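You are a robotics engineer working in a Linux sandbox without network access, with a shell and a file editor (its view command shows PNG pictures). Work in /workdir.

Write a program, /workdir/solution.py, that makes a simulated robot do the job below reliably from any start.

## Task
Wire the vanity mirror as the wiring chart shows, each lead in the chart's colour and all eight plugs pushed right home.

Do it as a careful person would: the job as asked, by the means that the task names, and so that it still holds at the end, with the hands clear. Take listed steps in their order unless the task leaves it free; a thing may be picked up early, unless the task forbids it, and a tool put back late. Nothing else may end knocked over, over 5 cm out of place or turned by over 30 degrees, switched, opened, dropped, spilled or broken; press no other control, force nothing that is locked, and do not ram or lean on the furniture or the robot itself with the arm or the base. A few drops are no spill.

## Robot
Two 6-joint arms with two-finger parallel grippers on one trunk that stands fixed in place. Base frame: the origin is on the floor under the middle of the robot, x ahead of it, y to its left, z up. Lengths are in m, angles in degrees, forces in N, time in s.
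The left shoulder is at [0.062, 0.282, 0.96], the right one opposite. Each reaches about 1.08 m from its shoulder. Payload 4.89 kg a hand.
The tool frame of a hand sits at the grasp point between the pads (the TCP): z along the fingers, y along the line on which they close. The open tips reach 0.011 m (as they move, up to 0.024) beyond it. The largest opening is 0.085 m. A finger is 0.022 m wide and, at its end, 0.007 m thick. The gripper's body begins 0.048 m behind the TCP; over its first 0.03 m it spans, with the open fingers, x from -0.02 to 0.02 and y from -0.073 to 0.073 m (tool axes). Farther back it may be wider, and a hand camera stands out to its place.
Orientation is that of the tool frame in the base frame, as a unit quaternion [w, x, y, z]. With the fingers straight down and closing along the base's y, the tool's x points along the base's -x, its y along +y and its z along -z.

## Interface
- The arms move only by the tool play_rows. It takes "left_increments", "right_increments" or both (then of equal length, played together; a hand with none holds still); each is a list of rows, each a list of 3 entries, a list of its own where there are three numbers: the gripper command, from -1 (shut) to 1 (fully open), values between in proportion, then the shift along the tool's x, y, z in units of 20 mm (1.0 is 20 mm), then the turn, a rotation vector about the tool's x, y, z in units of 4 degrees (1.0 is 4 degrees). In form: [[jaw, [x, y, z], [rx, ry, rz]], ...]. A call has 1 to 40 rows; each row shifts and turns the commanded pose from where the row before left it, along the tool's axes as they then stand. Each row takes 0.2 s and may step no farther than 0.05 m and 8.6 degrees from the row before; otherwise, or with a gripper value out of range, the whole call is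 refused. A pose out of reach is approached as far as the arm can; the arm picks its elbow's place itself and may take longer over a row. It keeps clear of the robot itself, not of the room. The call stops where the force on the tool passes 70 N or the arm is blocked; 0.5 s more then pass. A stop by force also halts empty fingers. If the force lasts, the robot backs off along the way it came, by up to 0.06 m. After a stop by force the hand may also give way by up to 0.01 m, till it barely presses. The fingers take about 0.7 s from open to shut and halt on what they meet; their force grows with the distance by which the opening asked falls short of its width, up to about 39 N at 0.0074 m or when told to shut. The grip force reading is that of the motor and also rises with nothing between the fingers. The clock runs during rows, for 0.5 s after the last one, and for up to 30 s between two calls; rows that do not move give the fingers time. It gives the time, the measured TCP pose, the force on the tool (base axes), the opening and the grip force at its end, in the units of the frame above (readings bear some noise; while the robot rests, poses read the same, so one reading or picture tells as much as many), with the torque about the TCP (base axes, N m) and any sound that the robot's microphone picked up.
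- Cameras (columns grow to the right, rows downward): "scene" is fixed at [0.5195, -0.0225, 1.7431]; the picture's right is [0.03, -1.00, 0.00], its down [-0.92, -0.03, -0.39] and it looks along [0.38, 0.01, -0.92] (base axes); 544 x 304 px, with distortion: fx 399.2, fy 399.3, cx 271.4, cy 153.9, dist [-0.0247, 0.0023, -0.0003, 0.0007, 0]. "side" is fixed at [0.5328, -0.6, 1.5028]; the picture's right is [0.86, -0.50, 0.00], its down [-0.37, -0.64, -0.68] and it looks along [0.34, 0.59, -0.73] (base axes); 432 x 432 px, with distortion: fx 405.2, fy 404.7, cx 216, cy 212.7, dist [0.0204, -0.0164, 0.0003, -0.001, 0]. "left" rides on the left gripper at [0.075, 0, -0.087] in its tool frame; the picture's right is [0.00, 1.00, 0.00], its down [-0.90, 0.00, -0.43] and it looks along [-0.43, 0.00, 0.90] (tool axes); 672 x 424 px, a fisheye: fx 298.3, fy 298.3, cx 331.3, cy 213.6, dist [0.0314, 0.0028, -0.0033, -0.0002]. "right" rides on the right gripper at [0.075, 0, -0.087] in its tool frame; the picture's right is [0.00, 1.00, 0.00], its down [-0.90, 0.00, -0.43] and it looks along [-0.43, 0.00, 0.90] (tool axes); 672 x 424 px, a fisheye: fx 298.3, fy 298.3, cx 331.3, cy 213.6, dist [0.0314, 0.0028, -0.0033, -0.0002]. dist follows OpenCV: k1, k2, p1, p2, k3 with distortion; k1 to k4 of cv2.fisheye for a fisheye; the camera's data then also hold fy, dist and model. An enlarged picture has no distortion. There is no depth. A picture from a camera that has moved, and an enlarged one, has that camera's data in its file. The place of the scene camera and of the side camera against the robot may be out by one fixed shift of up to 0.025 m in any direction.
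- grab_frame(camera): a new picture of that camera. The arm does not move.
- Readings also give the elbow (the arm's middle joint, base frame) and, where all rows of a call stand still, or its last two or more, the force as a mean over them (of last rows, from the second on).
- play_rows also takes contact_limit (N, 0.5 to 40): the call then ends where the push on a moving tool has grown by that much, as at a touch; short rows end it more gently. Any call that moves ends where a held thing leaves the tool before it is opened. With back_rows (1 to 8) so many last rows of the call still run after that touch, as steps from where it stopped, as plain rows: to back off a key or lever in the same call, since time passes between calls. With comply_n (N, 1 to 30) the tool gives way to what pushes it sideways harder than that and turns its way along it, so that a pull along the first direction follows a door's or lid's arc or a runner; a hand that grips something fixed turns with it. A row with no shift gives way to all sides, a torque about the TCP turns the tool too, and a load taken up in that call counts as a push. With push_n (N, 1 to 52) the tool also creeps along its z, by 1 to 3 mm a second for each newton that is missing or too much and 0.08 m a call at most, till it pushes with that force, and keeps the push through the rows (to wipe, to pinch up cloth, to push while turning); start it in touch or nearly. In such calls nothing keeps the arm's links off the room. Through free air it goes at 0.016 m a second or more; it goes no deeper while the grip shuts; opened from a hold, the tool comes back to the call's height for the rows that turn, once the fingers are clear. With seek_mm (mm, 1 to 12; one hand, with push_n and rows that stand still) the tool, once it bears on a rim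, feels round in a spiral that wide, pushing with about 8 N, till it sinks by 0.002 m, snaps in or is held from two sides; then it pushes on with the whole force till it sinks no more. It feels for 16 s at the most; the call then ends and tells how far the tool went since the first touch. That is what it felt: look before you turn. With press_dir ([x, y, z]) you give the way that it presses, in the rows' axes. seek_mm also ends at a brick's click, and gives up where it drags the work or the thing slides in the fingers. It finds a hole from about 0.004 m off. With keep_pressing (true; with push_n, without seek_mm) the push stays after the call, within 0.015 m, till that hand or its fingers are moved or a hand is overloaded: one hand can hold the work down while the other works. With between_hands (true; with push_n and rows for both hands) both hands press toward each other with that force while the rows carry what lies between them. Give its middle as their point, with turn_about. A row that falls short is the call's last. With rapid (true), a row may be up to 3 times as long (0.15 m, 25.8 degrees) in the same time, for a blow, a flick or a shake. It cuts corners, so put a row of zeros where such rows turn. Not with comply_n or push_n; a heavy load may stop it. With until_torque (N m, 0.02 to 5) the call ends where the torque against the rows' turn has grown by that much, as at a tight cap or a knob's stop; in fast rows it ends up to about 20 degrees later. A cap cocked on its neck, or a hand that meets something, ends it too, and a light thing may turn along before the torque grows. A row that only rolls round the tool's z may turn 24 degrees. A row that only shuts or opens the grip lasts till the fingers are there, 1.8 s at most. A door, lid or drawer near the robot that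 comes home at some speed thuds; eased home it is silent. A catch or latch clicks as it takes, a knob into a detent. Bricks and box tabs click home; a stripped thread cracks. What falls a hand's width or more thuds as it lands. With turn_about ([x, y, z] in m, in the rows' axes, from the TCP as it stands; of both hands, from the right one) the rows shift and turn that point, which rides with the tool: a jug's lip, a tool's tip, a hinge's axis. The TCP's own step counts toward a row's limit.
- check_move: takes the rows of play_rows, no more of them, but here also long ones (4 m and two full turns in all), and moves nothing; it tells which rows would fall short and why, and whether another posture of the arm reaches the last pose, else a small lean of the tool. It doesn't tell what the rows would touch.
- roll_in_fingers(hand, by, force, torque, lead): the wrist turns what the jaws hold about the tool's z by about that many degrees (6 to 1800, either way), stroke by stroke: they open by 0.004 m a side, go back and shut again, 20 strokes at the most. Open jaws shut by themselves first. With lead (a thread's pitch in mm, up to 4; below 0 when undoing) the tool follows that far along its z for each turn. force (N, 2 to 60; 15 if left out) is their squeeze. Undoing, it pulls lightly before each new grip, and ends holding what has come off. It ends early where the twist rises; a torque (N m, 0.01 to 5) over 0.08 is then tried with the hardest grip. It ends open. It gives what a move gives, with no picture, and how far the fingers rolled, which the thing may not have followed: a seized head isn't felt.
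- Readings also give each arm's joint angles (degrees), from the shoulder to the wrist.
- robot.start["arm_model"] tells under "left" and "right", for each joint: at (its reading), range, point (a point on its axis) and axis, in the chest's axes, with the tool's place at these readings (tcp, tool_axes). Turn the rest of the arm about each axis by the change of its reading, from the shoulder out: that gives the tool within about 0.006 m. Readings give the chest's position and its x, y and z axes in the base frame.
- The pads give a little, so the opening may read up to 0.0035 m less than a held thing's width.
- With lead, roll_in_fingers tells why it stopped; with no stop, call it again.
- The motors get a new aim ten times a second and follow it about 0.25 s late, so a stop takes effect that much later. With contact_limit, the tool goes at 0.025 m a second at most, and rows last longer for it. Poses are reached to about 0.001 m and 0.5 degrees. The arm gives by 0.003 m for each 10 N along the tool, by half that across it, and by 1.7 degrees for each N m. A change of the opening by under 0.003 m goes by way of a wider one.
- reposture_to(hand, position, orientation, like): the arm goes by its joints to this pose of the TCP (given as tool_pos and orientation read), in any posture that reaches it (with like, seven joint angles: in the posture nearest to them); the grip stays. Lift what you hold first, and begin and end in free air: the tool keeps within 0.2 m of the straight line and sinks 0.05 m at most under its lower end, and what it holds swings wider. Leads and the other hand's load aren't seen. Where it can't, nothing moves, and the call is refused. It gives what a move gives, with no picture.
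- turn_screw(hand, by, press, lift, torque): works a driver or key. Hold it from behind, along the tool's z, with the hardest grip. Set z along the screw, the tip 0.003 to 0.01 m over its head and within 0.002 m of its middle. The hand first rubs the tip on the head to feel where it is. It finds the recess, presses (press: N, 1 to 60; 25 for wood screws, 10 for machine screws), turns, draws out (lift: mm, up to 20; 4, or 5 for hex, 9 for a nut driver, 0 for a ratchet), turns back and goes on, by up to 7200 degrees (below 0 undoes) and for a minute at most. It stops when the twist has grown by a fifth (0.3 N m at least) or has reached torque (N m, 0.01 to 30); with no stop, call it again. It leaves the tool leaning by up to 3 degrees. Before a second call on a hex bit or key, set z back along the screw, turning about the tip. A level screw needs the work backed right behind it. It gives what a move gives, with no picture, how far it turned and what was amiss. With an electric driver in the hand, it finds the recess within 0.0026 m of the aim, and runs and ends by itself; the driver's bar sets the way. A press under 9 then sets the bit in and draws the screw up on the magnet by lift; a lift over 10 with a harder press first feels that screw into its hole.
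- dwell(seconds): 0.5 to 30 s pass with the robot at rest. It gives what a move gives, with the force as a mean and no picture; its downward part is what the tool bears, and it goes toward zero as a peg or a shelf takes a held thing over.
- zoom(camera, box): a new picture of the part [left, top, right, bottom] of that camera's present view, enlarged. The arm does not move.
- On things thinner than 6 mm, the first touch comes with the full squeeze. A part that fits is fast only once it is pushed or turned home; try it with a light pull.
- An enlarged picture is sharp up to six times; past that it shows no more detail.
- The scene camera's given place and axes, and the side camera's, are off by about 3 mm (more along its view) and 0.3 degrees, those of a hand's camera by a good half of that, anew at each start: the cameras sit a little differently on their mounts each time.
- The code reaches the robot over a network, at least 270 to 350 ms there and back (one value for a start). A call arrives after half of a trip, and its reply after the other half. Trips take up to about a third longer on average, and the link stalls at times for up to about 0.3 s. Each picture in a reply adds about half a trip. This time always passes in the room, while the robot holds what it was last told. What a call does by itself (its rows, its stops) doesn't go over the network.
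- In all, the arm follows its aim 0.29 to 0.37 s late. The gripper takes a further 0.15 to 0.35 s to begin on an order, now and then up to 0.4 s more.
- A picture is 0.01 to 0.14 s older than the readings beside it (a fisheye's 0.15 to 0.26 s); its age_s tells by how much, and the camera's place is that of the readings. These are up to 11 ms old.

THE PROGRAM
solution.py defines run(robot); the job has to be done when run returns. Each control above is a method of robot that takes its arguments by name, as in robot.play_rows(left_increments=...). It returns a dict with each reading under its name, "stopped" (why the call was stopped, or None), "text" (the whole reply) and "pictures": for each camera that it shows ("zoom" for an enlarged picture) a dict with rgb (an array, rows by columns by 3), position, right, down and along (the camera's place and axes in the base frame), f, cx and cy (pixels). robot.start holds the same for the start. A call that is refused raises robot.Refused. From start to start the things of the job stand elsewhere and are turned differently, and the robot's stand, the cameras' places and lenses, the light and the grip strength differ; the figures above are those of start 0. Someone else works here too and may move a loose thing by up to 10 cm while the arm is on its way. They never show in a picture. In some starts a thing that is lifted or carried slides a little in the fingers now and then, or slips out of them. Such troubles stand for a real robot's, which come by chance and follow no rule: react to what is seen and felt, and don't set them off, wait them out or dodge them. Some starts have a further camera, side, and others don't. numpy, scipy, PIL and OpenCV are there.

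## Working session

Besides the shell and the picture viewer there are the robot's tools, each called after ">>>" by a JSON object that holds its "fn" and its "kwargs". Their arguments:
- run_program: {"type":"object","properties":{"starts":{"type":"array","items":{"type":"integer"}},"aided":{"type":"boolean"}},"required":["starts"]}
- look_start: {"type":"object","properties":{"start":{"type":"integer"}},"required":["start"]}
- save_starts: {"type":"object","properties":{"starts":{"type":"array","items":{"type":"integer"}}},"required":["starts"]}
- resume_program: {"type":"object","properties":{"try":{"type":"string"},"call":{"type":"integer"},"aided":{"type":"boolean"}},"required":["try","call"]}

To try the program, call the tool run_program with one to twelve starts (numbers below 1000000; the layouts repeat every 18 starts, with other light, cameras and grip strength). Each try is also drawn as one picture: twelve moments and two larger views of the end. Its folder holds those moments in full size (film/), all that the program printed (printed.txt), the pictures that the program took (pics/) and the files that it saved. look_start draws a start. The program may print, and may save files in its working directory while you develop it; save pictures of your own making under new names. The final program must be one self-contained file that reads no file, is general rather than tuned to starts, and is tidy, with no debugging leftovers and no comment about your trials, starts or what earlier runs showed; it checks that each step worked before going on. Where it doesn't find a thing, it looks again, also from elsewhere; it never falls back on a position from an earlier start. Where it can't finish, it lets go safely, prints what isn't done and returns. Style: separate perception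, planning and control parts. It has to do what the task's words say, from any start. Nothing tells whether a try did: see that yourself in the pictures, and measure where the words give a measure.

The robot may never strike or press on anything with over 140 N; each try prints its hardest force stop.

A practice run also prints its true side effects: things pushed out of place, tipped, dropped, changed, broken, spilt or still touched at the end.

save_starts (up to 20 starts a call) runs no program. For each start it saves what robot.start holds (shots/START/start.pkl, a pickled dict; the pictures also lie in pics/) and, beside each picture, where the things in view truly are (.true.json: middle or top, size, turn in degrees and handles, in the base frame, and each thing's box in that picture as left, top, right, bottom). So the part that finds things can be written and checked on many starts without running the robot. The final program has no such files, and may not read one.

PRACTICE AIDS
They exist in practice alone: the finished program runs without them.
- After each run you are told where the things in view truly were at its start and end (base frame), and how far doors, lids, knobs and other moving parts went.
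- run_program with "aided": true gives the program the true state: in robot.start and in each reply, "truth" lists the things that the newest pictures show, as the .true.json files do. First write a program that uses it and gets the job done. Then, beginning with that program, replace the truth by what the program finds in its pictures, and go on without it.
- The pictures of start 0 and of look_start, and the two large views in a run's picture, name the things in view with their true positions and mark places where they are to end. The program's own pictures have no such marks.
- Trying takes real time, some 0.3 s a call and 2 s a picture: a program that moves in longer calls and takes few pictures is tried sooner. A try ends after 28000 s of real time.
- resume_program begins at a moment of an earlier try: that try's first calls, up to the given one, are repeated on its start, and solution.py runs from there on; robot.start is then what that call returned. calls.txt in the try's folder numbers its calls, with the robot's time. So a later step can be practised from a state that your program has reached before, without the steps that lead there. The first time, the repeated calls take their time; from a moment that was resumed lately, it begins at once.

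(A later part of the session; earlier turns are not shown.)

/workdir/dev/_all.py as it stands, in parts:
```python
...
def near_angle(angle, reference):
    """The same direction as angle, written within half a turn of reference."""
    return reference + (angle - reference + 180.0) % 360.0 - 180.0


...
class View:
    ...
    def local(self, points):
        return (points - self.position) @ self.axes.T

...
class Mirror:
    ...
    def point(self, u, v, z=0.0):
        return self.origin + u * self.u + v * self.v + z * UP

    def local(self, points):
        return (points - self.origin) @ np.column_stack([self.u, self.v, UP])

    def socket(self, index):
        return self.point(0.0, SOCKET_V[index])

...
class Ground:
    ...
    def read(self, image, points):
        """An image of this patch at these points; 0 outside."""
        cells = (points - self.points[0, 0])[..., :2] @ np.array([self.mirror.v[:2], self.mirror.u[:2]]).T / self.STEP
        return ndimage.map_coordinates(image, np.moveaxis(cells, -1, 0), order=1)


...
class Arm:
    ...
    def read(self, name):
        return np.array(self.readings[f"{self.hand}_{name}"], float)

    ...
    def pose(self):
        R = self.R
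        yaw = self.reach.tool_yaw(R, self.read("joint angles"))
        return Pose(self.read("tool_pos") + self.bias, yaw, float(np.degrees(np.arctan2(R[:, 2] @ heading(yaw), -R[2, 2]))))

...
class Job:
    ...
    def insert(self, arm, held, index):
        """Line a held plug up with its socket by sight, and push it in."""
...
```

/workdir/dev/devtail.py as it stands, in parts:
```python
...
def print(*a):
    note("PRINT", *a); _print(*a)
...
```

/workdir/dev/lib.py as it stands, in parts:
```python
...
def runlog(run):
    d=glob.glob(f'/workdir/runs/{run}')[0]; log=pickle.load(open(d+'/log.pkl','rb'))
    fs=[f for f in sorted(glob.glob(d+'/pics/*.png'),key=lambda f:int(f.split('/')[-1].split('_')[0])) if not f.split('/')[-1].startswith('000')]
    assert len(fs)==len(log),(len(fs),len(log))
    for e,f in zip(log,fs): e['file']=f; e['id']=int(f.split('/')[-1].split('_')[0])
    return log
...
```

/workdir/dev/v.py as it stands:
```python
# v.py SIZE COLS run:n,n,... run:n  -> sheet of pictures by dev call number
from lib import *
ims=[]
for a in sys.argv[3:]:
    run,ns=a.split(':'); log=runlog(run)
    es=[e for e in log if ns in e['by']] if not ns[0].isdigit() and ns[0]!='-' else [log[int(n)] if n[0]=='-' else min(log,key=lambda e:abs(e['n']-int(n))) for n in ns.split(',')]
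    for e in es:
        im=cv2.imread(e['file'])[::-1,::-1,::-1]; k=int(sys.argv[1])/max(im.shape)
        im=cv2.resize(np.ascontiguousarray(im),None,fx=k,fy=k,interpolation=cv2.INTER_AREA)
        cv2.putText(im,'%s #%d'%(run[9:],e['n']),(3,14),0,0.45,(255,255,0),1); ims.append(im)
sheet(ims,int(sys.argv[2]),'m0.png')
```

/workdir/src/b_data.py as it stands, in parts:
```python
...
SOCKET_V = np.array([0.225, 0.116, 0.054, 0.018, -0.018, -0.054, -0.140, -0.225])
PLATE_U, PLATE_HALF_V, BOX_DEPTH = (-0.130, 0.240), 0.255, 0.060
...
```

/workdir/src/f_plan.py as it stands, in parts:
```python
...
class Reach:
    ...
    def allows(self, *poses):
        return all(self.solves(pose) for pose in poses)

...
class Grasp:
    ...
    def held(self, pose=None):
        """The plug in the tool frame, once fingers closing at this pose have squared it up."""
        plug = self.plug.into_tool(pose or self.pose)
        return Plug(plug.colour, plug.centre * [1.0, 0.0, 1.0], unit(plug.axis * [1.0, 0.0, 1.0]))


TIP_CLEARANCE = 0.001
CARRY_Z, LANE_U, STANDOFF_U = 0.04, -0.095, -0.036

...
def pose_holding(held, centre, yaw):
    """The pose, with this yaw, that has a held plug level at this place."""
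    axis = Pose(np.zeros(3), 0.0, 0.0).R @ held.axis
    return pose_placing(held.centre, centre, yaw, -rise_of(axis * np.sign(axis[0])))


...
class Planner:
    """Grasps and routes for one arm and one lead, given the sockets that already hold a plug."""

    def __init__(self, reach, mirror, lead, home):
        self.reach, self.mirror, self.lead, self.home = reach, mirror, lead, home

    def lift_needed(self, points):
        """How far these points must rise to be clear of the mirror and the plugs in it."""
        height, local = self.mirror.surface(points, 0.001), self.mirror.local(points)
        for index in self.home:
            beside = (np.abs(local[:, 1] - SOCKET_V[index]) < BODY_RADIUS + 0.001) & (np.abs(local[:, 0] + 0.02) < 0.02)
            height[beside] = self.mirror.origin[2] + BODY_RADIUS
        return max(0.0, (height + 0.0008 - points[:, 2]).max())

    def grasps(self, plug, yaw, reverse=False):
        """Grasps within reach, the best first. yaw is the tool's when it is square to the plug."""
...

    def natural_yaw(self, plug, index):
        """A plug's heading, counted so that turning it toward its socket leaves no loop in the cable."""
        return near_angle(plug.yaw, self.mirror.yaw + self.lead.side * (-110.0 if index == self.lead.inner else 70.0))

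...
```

>>> {"fn": "run_program", "kwargs": {"starts": [1,2,4,10], "aided": true}}

```text
start 1: the program ran to its end; ended at 859 s after 348 calls; force stops 0; side effects: none; picture: runs/014_start1/film.png
truly, at the start (base frame, m): black lead middle [0.807, 0.309, 0.746]; black plug middle [0.666, 0.309, 0.749], turned -90.0 degrees; black plug middle [0.948, 0.309, 0.749], turned -90.0 degrees; white lead middle [0.819, 0.267, 0.746]; white plug middle [0.643, 0.273, 0.749], turned -92.0 degrees; white plug middle [0.994, 0.26, 0.749], turned -92.0 degrees; red lead middle [0.779, -0.358, 0.747]; red plug middle [0.643, -0.321, 0.749], turned -99.0 degrees; red plug middle [0.904, -0.419, 0.749], turned -120.0 degrees; white lead middle [0.824, -0.376, 0.746]; white plug middle [0.649, -0.381, 0.749], turned -91.0 degrees; white plug middle [0.999, -0.358, 0.749], turned -85.0 degrees; vanity mirror back middle [0.817, -0.029, 0.77], turned -89.0 degrees
truly, at the end (base frame, m): black lead middle [0.671, 0.064, 0.764]; black plug middle [0.749, 0.025, 0.774], turned 91.0 degrees; black plug middle [0.748, 0.087, 0.774], turned -90.0 degrees; white lead middle [0.67, 0.102, 0.766]; white plug middle [0.749, -0.011, 0.773], turned 91.0 degrees; white plug middle [0.747, 0.196, 0.774], turned -90.0 degrees; red lead middle [0.675, -0.118, 0.766]; red plug middle [0.75, -0.083, 0.774], turned 90.0 degrees; red plug middle [0.751, -0.169, 0.774], turned -89.0 degrees; white lead middle [0.67, -0.15, 0.769]; white plug middle [0.75, -0.047, 0.774], turned 91.0 degrees; white plug middle [0.751, -0.254, 0.775], turned -90.0 degrees
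All eight plugs are home.

start 2: the program ran to its end; ended at 1366 s after 524 calls; force stops 0; side effects: none; picture: runs/014_start2/film.png
truly, at the start (base frame, m): black lead middle [0.828, 0.396, 0.746]; black plug middle [0.688, 0.398, 0.749], turned -91.0 degrees; black plug middle [0.969, 0.394, 0.749], turned -91.0 degrees; white lead middle [0.815, 0.358, 0.746]; white plug middle [0.639, 0.355, 0.749], turned -89.0 degrees; white plug middle [0.991, 0.362, 0.749], turned -89.0 degrees; red lead middle [0.806, -0.33, 0.746]; red plug middle [0.666, -0.319, 0.749], turned -95.0 degrees; red plug middle [0.946, -0.341, 0.749], turned -95.0 degrees; white lead middle [0.815, -0.285, 0.746]; white plug middle [0.64, -0.271, 0.749], turned -94.0 degrees; white plug middle [0.99, -0.298, 0.749], turned -94.0 degrees; vanity mirror back middle [0.803, 0.041, 0.77], turned -90.0 degrees
truly, at the end (base frame, m): black lead middle [0.658, 0.13, 0.767]; black plug middle [0.736, 0.096, 0.774], turned 90.0 degrees; black plug middle [0.736, 0.158, 0.774], turned -91.0 degrees; white lead middle [0.658, 0.175, 0.768]; white plug middle [0.735, 0.06, 0.774], turned 90.0 degrees; white plug middle [0.736, 0.267, 0.774], turned -90.0 degrees; red lead middle [0.611, 0.006, 0.733]; red plug middle [0.735, -0.012, 0.774], turned 90.0 degrees; red plug middle [0.548, 0.021, 0.626], turned 56.0 degrees; white lead middle [0.654, -0.078, 0.765]; white plug middle [0.735, 0.024, 0.773], turned 90.0 degrees; white plug middle [0.734, -0.183, 0.774], turned -90.0 degrees
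SWITCH HEAT to DEMISTER HEAT: no free red plug was found
SWITCH HEAT to DEMISTER HEAT: no free red plug was found
SWITCH HEAT to DEMISTER HEAT: no free red plug was found
SWITCH HEAT to DEMISTER HEAT: no free red plug was found
SWITCH HEAT to DEMISTER HEAT: no free red plug was found
SWITCH HEAT to DEMISTER HEAT: no free red plug was found
SWITCH HEAT to DEMISTER HEAT: no free red plug was found
SWITCH HEAT to DEMISTER HEAT: no free red plug was found
SWITCH HEAT to DEMISTER HEAT: no free red plug was found
SWITCH HEAT to DEMISTER HEAT: no free red plug was found
Not plugged in: DEMISTER HEAT

start 4: the program ran to its end; ended at 996 s after 407 calls; force stops 0; side effects: none; picture: runs/014_start4/film.png
truly, at the start (base frame, m): black lead middle [0.85, 0.383, 0.746]; black plug middle [0.71, 0.38, 0.749], turned -89.0 degrees; black plug middle [0.991, 0.386, 0.749], turned -89.0 degrees; white lead middle [0.868, 0.28, 0.746]; white plug middle [0.693, 0.295, 0.749], turned -95.0 degrees; white plug middle [1.043, 0.266, 0.749], turned -95.0 degrees; red lead middle [0.859, -0.337, 0.746]; red plug middle [0.727, -0.387, 0.749], turned -67.0 degrees; red plug middle [0.992, -0.288, 0.749], turned -70.0 degrees; white lead middle [0.871, -0.324, 0.75]; white plug middle [0.695, -0.322, 0.749], turned 91.0 degrees; white plug middle [1.047, -0.334, 0.749], turned 83.0 degrees; vanity mirror back middle [0.875, -0.023, 0.77], turned -90.0 degrees
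truly, at the end (base frame, m): black lead middle [0.729, 0.064, 0.767]; black plug middle [0.808, 0.031, 0.774], turned 90.0 degrees; black plug middle [0.808, 0.093, 0.774], turned -92.0 degrees; white lead middle [0.73, 0.111, 0.768]; white plug middle [0.808, -0.005, 0.774], turned 90.0 degrees; white plug middle [0.808, 0.202, 0.774], turned -90.0 degrees; red lead middle [0.732, -0.111, 0.765]; red plug middle [0.807, -0.077, 0.774], turned 89.0 degrees; red plug middle [0.807, -0.163, 0.774], turned -90.0 degrees; white lead middle [0.729, -0.155, 0.767]; white plug middle [0.807, -0.041, 0.773], turned -90.0 degrees; white plug middle [0.807, -0.248, 0.773], turned 90.0 degrees
All eight plugs are home.

start 10: the program ran to its end; ended at 921 s after 378 calls; force stops 0; side effects: none; picture: runs/014_start10/film.png
truly, at the start (base frame, m): black lead middle [0.817, 0.187, 0.746]; black plug middle [0.677, 0.183, 0.749], turned -89.0 degrees; black plug middle [0.958, 0.19, 0.749], turned -89.0 degrees; white lead middle [0.829, 0.125, 0.746]; white plug middle [0.654, 0.136, 0.749], turned -94.0 degrees; white plug middle [1.005, 0.113, 0.749], turned -94.0 degrees; red lead middle [0.826, -0.512, 0.746]; red plug middle [0.687, -0.536, 0.749], turned -80.0 degrees; red plug middle [0.965, -0.489, 0.749], turned -80.0 degrees; white lead middle [0.82, -0.455, 0.746]; white plug middle [0.644, -0.455, 0.749], turned -90.0 degrees; white plug middle [0.996, -0.455, 0.749], turned -90.0 degrees; vanity mirror back middle [0.803, -0.176, 0.77], turned -90.0 degrees
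truly, at the end (base frame, m): black lead middle [0.657, -0.087, 0.765]; black plug middle [0.735, -0.123, 0.774], turned 91.0 degrees; black plug middle [0.735, -0.061, 0.774], turned -90.0 degrees; white lead middle [0.657, -0.045, 0.767]; white plug middle [0.736, -0.159, 0.774], turned 90.0 degrees; white plug middle [0.734, 0.048, 0.774], turned -90.0 degrees; red lead middle [0.661, -0.265, 0.765]; red plug middle [0.736, -0.231, 0.774], turned 90.0 degrees; red plug middle [0.737, -0.317, 0.774], turned -89.0 degrees; white lead middle [0.656, -0.299, 0.766]; white plug middle [0.736, -0.195, 0.774], turned 91.0 degrees; white plug middle [0.737, -0.402, 0.774], turned -89.0 degrees
All eight plugs are home.
```

```bash
cd /workdir && cat runs/014_start2/notes.txt | cut -c1-170 | head -90
```

```text
[33 t61] spot black [220.5, 353.4, -25.3] -1.3027 0.6061 0.6596
[34 t61] spot black [-61.5, 356.6, -25.3] 179.294 0.5861 0.6431
[38 t76] measured [-61.5, 356.7, -25.1] 179.6869 5.0172 0.6277 0.631
[38 t76] plan relay SWITCH IN -0.3131 6.0 0.021
[47 t95] picked 0.0117 -0.0003 38.5
[56 t124] spot black [-97.8, 188.9, -11.4] -119.8642 0.7061 0.6945
[60 t134] measured [-97.7, 189.1, -10.4] -118.7518 -0.7315 0.7121 0.6672
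[60 t134] plan direct SWITCH IN -118.7518 6.0 0.021
[71 t157] picked 0.0119 -0.0001 38.9
[74 t172] snag [-94.7, -17.2, 73.3] [0.7, -0.3, 0.9] stopped in row 23 (left hand): the force on the tool changed
[82 t196] in hand [0.2, -0.9, 0.3] 0.7208 False
[82 t196] socket [-0.0, -0.0, -0.1]
[87 t209] pushed 15.0 0.0003 snap 0.0119
[91 t215] seat SWITCH IN 0.0001 -0.0003 0.5458
[94 t220] spot black [-88.4, 174.4, -11.4] 54.3682 0.7068 0.6603
[98 t234] measured [-87.9, 175.0, -10.8] 54.551 -2.1744 0.6987 0.6848
[98 t234] plan direct DRIVER OUT 54.551 6.0 0.021
[109 t257] picked 0.0116 0.0006 38.5
[114 t270] in hand [0.0, -1.2, 0.0] 0.642 False
[114 t270] socket [-0.0, -0.1, -0.2]
[119 t282] pushed 15.0 0.0003 snap 0.0116
[123 t288] seat DRIVER OUT 0.0006 0.0008 0.6386
[127 t298] spot red [201.3, -380.8, -25.3] -4.7106 0.7827 0.8536
[128 t298] spot red [-79.6, -359.6, -25.3] 175.5301 0.7777 0.8517
[132 t312] measured [-79.9, -361.4, -25.1] 175.7486 -1.1188 0.8575 0.8601
[132 t312] plan direct SWITCH HEAT 167.7486 6.0 0.0242
[141 t332] picked 0.0121 -0.0002 38.9
[151 t376] in hand [0.3, 0.8, 0.2] 0.851 False
[151 t376] socket [0.0, 0.2, 0.4]
[154 t385] pushed 15.0 0.0002 snap 0.0121
[158 t392] seat SWITCH HEAT -0.0002 0.0003 0.9013
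[167 t415] spot red [-27.7, -44.2, -11.4] 4.2036 0.3789 0.3494
[171 t432] PRINT SWITCH HEAT to DEMISTER HEAT: no free red plug was found
[173 t438] seat SWITCH HEAT -0.0002 0.0003 0.901
[175 t441] seat DEMISTER HEAT -0.0214 -0.0 0.0659
[184 t463] spot red [-28.6, -43.6, -11.4] -3.0889 0.3782 0.3429
[188 t481] PRINT SWITCH HEAT to DEMISTER HEAT: no free red plug was found
[190 t488] seat SWITCH HEAT -0.0003 0.0002 0.9006
[192 t491] seat DEMISTER HEAT -0.0188 0.0031 0.0673
[201 t514] spot red [-27.6, -44.5, -11.4] 3.8353 0.3745 0.3397
[205 t531] PRINT SWITCH HEAT to DEMISTER HEAT: no free red plug was found
[207 t537] seat SWITCH HEAT -0.0003 0.0005 0.9008
[209 t540] seat DEMISTER HEAT -0.0189 0.0034 0.0676
[218 t563] spot red [-28.6, -43.4, -11.4] -2.9637 0.378 0.3534
[222 t581] PRINT SWITCH HEAT to DEMISTER HEAT: no free red plug was found
[224 t588] seat SWITCH HEAT -0.0 0.0003 0.9011
[226 t592] seat DEMISTER HEAT -0.0233 0.0002 0.0759
[235 t614] spot red [-28.1, -44.9, -11.4] 2.7056 0.372 0.3346
[239 t632] PRINT SWITCH HEAT to DEMISTER HEAT: no free red plug was found
[243 t643] spot white [-109.8, 312.8, -25.3] -178.8217 0.7399 0.7889
[244 t643] spot white [242.6, 321.4, -25.3] 0.7507 0.7365 0.7834
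[245 t643] spot white [41.7, 153.4, 28.5] -104.9994 0.4485 0.3881
[249 t660] measured [-110.3, 312.5, -24.9] -178.2006 4.1468 0.7431 0.7556
[249 t660] plan relay SWITCH LAMP L 1.7994 6.0 0.021
[260 t683] picked 0.0121 -0.0007 38.8
[269 t711] spot white [-99.5, 200.4, -11.4] -119.818 0.6373 0.6521
[273 t720] measured [-99.7, 200.4, -11.7] -119.1591 -1.6932 0.6644 0.6695
[273 t720] plan direct SWITCH LAMP L -119.1591 6.0 0.021
[284 t743] picked 0.0119 -0.0003 38.7
[293 t769] in hand [0.0, -1.2, 0.0] 0.8251 False
[293 t769] socket [-0.0, -0.1, 0.1]
[298 t781] pushed 15.0 0.0002 snap 0.0119
[302 t788] seat SWITCH LAMP L 0.0001 0.0003 0.6701
[305 t793] spot white [47.2, 289.7, -25.3] 46.1618 0.7371 0.7901
[309 t808] measured [47.7, 291.1, -23.6] 44.6317 -12.5697 0.7058 0.7722
[309 t808] plan direct LEFT LAMP 44.6317 -6.5697 0.021
[318 t829] picked 0.0119 0.0001 39.1
[326 t849] in hand [0.3, -0.7, 0.4] 0.7036 False
[326 t849] socket [0.0, 0.0, -0.1]
[330 t860] pushed 15.0 -0.0001 snap 0.012
[334 t867] seat LEFT LAMP 0.0007 -0.0 0.6331
[338 t876] spot white [245.7, -337.5, -25.3] -4.3119 0.6775 0.7654
[339 t876] spot white [-105.6, -312.4, -25.3] 175.6189 0.6772 0.7842
[343 t893] measured [-106.5, -314.1, -25.3] 175.9691 -1.1113 0.7872 0.7861
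[343 t893] plan direct SWITCH LAMP R 171.9691 6.0 0.0226
[354 t916] picked 0.012 -0.0004 39.0
[364 t950] in hand [1.1, 0.7, 1.1] 0.7893 False
[364 t950] socket [0.0, 0.2, 0.2]
[369 t963] pushed 15.0 -0.0011 snap 0.0116
[373 t970] seat SWITCH LAMP R 0.0002 0.0002 0.6859
[376 t974] spot white [38.9, -289.9, -25.3] -46.5099 0.6748 0.776
[380 t990] measured [39.9, -291.8, -23.0] -43.9357 -12.793 0.699 0.7702
[380 t990] plan direct RIGHT LAMP -43.9357 -6.793 0.021
[391 t1013] picked 0.0119 0.0007 38.4
[399 t1034] in hand [-0.3, 0.5, -0.3] 0.677 False
[399 t1034] socket [0.0, 0.0, 0.3]
[401 t1042] pushed 15.0 -0.0004 snap 0.0114
[405 t1048] seat RIGHT LAMP -0.0003 0.0005 0.6231
[407 t1052] seat SWITCH HEAT -0.0001 0.0003 0.9011
[409 t1055] seat DEMISTER HEAT -0.0207 -0.0003 0.0644
```

View /workdir/runs/014_start2/film.png

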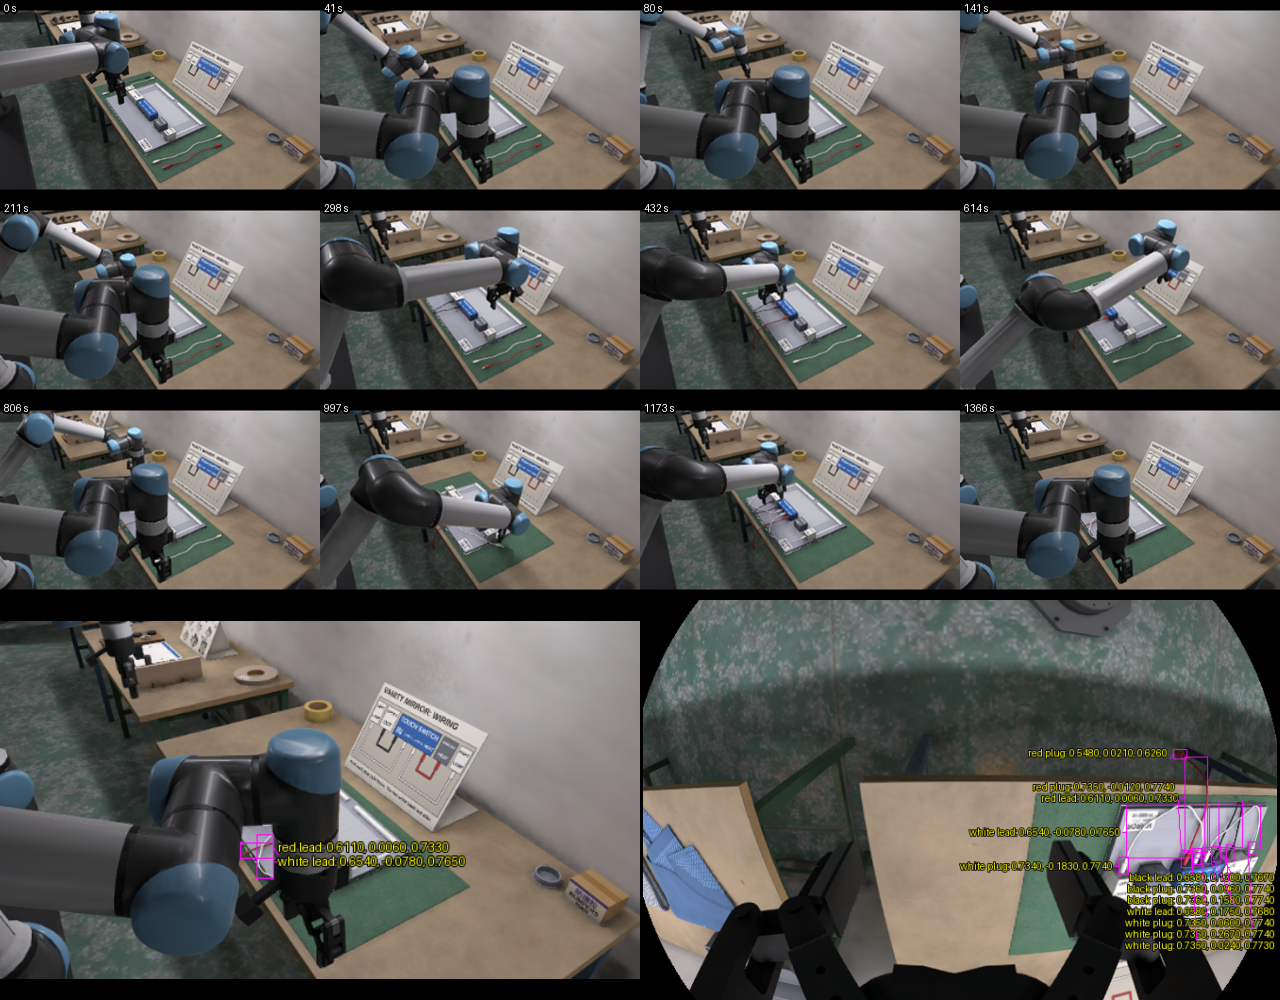

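```bash
cd /workdir && python - <<'E'
import sys; sys.path.insert(0,'dev')
from lib import *
for r in ('014_start1','014_start2','014_start4','014_start10'):
    log=runlog(r)
    print(r,[ (e['n'],e['by'][-3]) for e in log if 'survey' in e['by']])
E
cat runs/014_start2/calls.txt | sed -n 140,152p | cut -c1-200
grep -h -E "snag|PRINT|HEARD" runs/014_start{1,4,10}/notes.txt | cut -c1-150
```

```text
014_start1 [(32, 'survey'), (69, 'survey'), (103, 'survey'), (141, 'survey'), (174, 'survey'), (206, 'survey'), (238, 'survey'), (263, 'survey'), (300, 'survey'), (346, 'survey')]
014_start2 [(32, 'survey'), (55, 'survey'), (93, 'survey'), (126, 'survey'), (160, 'survey'), (162, 'survey'), (164, 'survey'), (166, 'survey'), (169, 'survey'), (171, 'survey'), (177, 'survey'), (179, 'survey'), (181, 'survey'), (183, 'survey'), (186, 'survey'), (188, 'survey'), (194, 'survey'), (196, 'survey'), (198, 'survey'), (200, 'survey'), (203, 'survey'), (205, 'survey'), (211, 'survey'), (213, 'survey'), (215, 'survey'), (217, 'survey'), (220, 'survey'), (222, 'survey'), (228, 'survey'), (230, 'survey'), (232, 'survey'), (234, 'survey'), (237, 'survey'), (239, 'survey'), (242, 'survey'), (268, 'survey'), (304, 'survey'), (337, 'survey'), (375, 'survey'), (425, 'survey'), (427, 'survey'), (429, 'survey'), (431, 'survey'), (433, 'survey'), (435, 'survey'), (441, 'survey'), (443, 'survey'), (445, 'survey'), (447, 'survey'), (450, 'survey'), (452, 'survey'), (458, 'survey'), (460, 'survey'), (462, 'survey'), (464, 'survey'), (467, 'survey'), (469, 'survey'), (475, 'survey'), (477, 'survey'), (479, 'survey'), (481, 'survey'), (484, 'survey'), (486, 'survey'), (492, 'survey'), (494, 'survey'), (496, 'survey'), (498, 'survey'), (501, 'survey'), (503, 'survey'), (522, 'survey')]
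014_start4 [(32, 'survey'), (58, 'survey'), (90, 'survey'), (122, 'survey'), (145, 'survey'), (177, 'survey'), (211, 'survey'), (233, 'survey'), (269, 'survey'), (296, 'survey'), (319, 'survey'), (353, 'survey'), (405, 'survey')]
014_start10 [(32, 'survey'), (69, 'survey'), (99, 'survey'), (124, 'survey'), (158, 'survey'), (194, 'survey'), (229, 'survey'), (266, 'survey'), (286, 'survey'), (324, 'survey'), (376, 'survey')]
140 330.4 s play_rows
141 332.5 s play_rows
142 336.4 s play_rows
143 338.0 s play_rows
144 343.6 s play_rows
145 359.9 s play_rows
146 368.1 s play_rows
147 371.0 s play_rows
148 372.6 s play_rows
149 374.2 s play_rows
150 375.8 s play_rows
151 376.1 s zoom
152 378.6 s play_rows
[51 t116] snag [-94.8, -16.4, 72.9] [500.0, 300.0, 100.0] stopped in row 29 (left hand): the force on the tool changed
[124 t304] snag [-94.3, 18.6, 73.9] [-0.1, 0.3, -0.7] stopped in row 30 (right hand): the force on the tool change
[348 t858] PRINT All eight plugs are home.
[76 t175] snag [-88.6, -17.2, 71.7] [0.2, -1.0, 0.2] stopped in row 23 (left hand): the force on the tool changed
[407 t996] PRINT All eight plugs are home.
[53 t122] snag [-95.9, -15.7, 73.3] [-0.4, -0.8, -0.3] stopped in row 29 (left hand): the force on the tool changed
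[142 t351] snag [-92.1, 15.1, 73.2] [-0.5, 1.0, 0.6] stopped in row 22 (right hand): the force on the tool change
[378 t920] PRINT All eight plugs are home.
```

```bash
cd /workdir/dev && python v.py 420 3 014_start2:126,160,162,164,166,169
```

```text
(no output)
```

View /workdir/dev/m0.png

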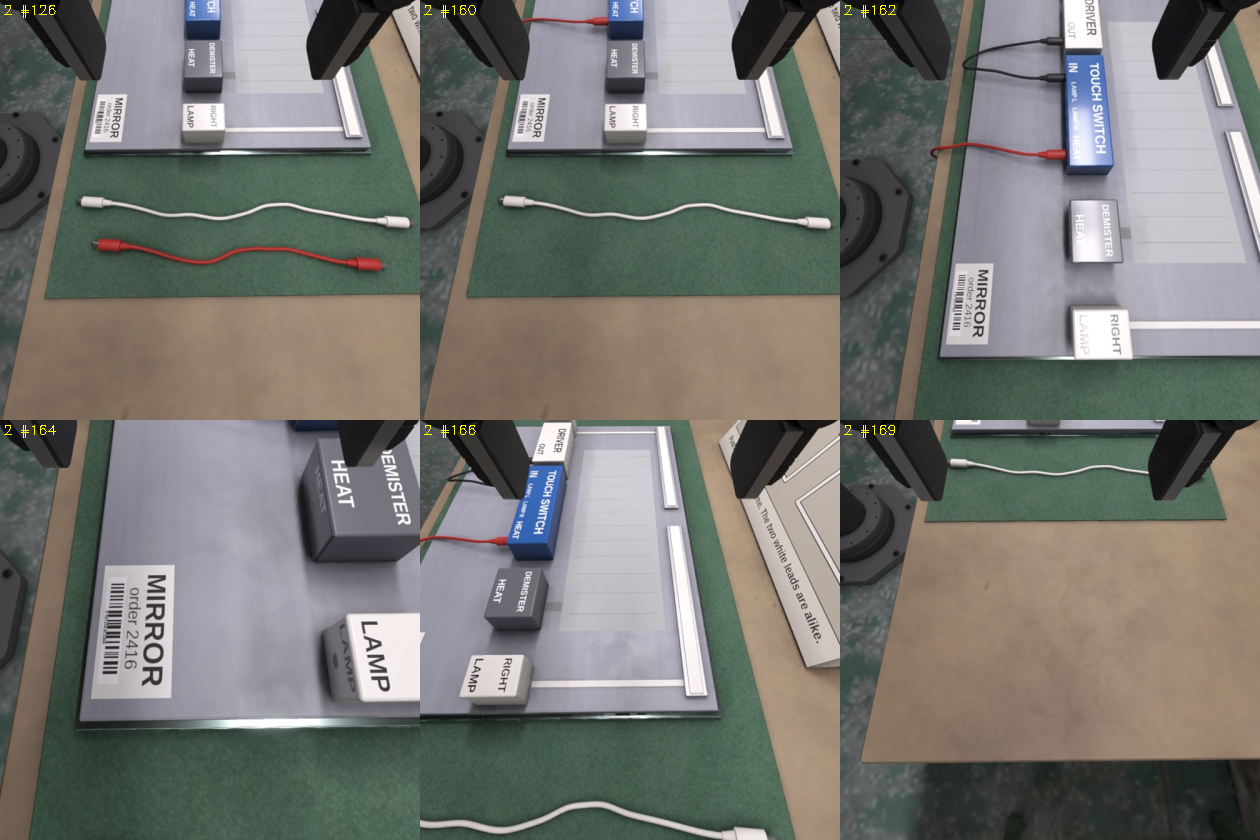

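```bash
cd /workdir/dev && cp m0.png m1.png && python v.py 400 4 014_start1:69,141,206,300 014_start4:90,177,269,353 014_start10:69,158,229,324 && mv m0.png m2.png && mv m1.png m0.png
```

```text
(no output)
```

View /workdir/dev/m2.png

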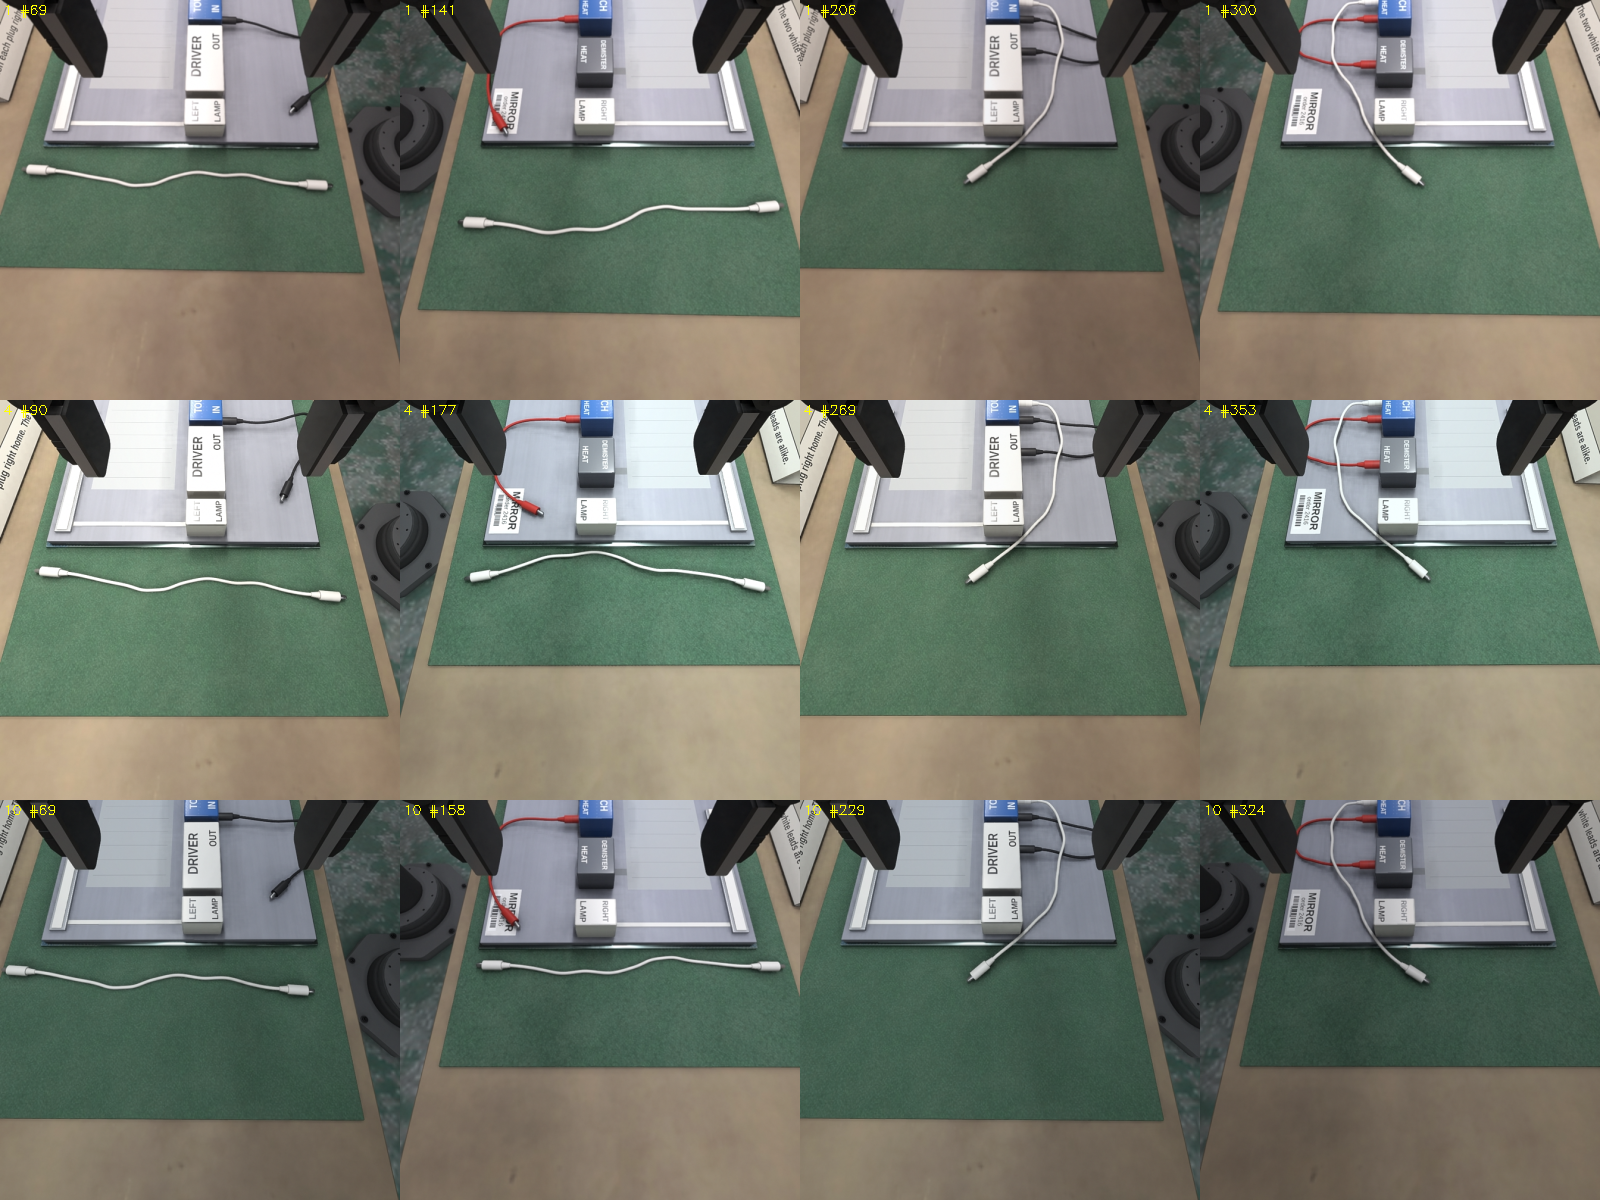

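```bash
cd /workdir && cp -r src dev/src_014 && python - <<'E'
import re
p='src/f_plan.py'; s=open(p).read()
a=s.index('    def natural_yaw(')
s=s[:a]+'''    def hangs(self, plug):
        """Whether the lead has to be lifted clear, since dragging it by this plug would double it back."""
        return self.first and plug.axis @ (self.mirror.u + self.lead.side * self.mirror.v) > 0.3

    def natural_yaw(self, plug):
        """A plug's heading, counted so that turning it toward its socket leaves no loop in the cable."""
        if self.hangs(plug):
            return plug.yaw
        return near_angle(plug.yaw, self.mirror.yaw + self.lead.side * (-110.0 if self.index == self.lead.inner else 70.0))

    def carrying(self, grasp, u, v, yaw, z=CARRY_Z):
        return pose_holding(grasp.held(), self.mirror.point(u, v, z), yaw)

    def lift_off(self, grasp):
        """Straight up, and then out from beside or behind the boxes."""
        u, v, z = self.mirror.local(grasp.plug.centre)
        return [self.carrying(grasp, ahead, v, grasp.pose.yaw, max(CARRY_Z, z + 0.01)) for ahead in (u, min(u, LANE_U / 2))]

    def dragging(self, grasp):
        """Round the boxes' end, with the lead trailing."""
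        route, side = self.lift_off(grasp), self.lead.side
        if side * self.mirror.local(grasp.plug.centre)[1] > PLATE_HALF_V:
            route.append(self.carrying(grasp, LANE_U, side * PLATE_HALF_V, self.inward))
        return route

    def hanging(self, grasp):
        """Up until the lead hangs free, and over to where its other plug is to touch down."""
        u, v, _ = self.mirror.local(grasp.plug.centre)
        length = self.lead.length
        return [self.carrying(grasp, min(u, STANDOFF_U), v, grasp.pose.yaw, length) if u < 0.0 else
                self.carrying(grasp, u, v, grasp.pose.yaw, CARRY_Z + 0.02),
                self.carrying(grasp, STANDOFF_U, self.lead.side * (length - 0.05), self.inward, length)]

    def drawing_in(self, grasp):
        """Along the front of the boxes. A short lead goes on past its socket, which draws its other
        plug up onto the mirror, clear of the other lead; it keeps well back from the table's edge."""
        side, length = self.lead.side, self.lead.length
        if length > 0.3:
            return [self.carrying(grasp, LANE_U, side * 0.06, self.inward, CARRY_Z + 0.02)]
        turns = (self.carrying(grasp, STANDOFF_U, side * v, self.inward, DRAW_Z) for v in np.arange(0.2 - length, 0.1, 0.02))
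        return [*itertools.islice(filter(self.reach.allows, turns), 1),
                self.carrying(grasp, -0.02, SOCKET_V[self.index], self.mirror.yaw, DRAW_Z - 0.02)]

    def route(self, grasp):
        """From a grasp to above the socket's front; None if that is out of reach."""
        mirror = self.mirror
        if self.first:
            route = (self.hanging(grasp) if self.hangs(grasp.plug) else self.dragging(grasp)) + self.drawing_in(grasp)
        else:
            route = self.lift_off(grasp)
        route.append(self.carrying(grasp, STANDOFF_U, SOCKET_V[self.index], mirror.yaw))
        return route if self.reach.allows(*route, pose_holding(grasp.held(), mirror.socket(self.index), mirror.yaw)) else None

    def connection(self, plug):
        """A grasp and a route to the socket, or None."""
        plans = ((grasp, self.route(grasp)) for grasp in self.grasps(plug, self.natural_yaw(plug)))
        return next((plan for plan in plans if plan[1]), None)

    def relaying(self, plug):
        """A grasp, either way round, and a route to where the plug will be easy to take; or None."""
        side = self.lead.side
        turn = self.mirror.yaw + side * (-75.0 if self.index == self.lead.inner else 45.0) - self.natural_yaw(plug)
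        spot = 0.0 if self.lead.outer in self.home else 0.19 * side
        for share, reverse, laps in itertools.product((1.0, 0.7, 0.4), (False, True), (0, 1, -1)):
            yaw = near_angle(plug.yaw + 180.0 * reverse, 0.0) + 360.0 * laps
            if max(abs(yaw), abs(yaw + share * turn)) < 220.0:
                for grasp in self.grasps(plug, yaw, reverse):
                    route = [*self.lift_off(grasp), self.carrying(grasp, -0.06, spot, grasp.pose.yaw + share * turn)]
                    if self.reach.allows(*route):
                        return grasp, route
        return None


'''
s=s.replace('''    """Grasps and routes for one arm and one lead, given the sockets that already hold a plug."""

    def __init__(self, reach, mirror, lead, home):
        self.reach, self.mirror, self.lead, self.home = reach, mirror, lead, home
''','''    """Grasps and routes for the next plug of a lead, given the sockets that already hold one."""

    def __init__(self, reach, mirror, lead, home):
        self.reach, self.mirror, self.lead, self.home = reach, mirror, lead, home
        self.first = home.isdisjoint(lead.sockets)
        self.index = lead.outer if lead.inner in home else lead.inner
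        self.inward = mirror.yaw - 90.0 * lead.side
''')
s=s.replace('CARRY_Z, LANE_U, STANDOFF_U = 0.04, -0.095, -0.036','CARRY_Z, DRAW_Z = 0.04, 0.085\nLANE_U, STANDOFF_U = -0.095, -0.036')
s=s.replace('''        return [self.carrying(grasp, min(u, STANDOFF_U), v, grasp.pose.yaw, length) if u < 0.0 else
                self.carrying(grasp, u, v, grasp.pose.yaw, CARRY_Z + 0.02),
''','''        up = (STANDOFF_U, length) if u < 0.0 else (u, CARRY_Z + 0.02)
        return [self.carrying(grasp, min(u, up[0]), v, grasp.pose.yaw, CARRY_Z + 0.02),
                self.carrying(grasp, up[0], v, grasp.pose.yaw, up[1]),
''')
open(p,'w').write(s)
E
sed -n '/def hanging/,/def drawing_in/p' src/f_plan.py
```

```text
    def hanging(self, grasp):
        """Up until the lead hangs free, and over to where its other plug is to touch down."""
        u, v, _ = self.mirror.local(grasp.plug.centre)
        length = self.lead.length
        up = (STANDOFF_U, length) if u < 0.0 else (u, CARRY_Z + 0.02)
        return [self.carrying(grasp, min(u, up[0]), v, grasp.pose.yaw, CARRY_Z + 0.02),
                self.carrying(grasp, up[0], v, grasp.pose.yaw, up[1]),
                self.carrying(grasp, STANDOFF_U, self.lead.side * (length - 0.05), self.inward, length)]

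    def drawing_in(self, grasp):
```

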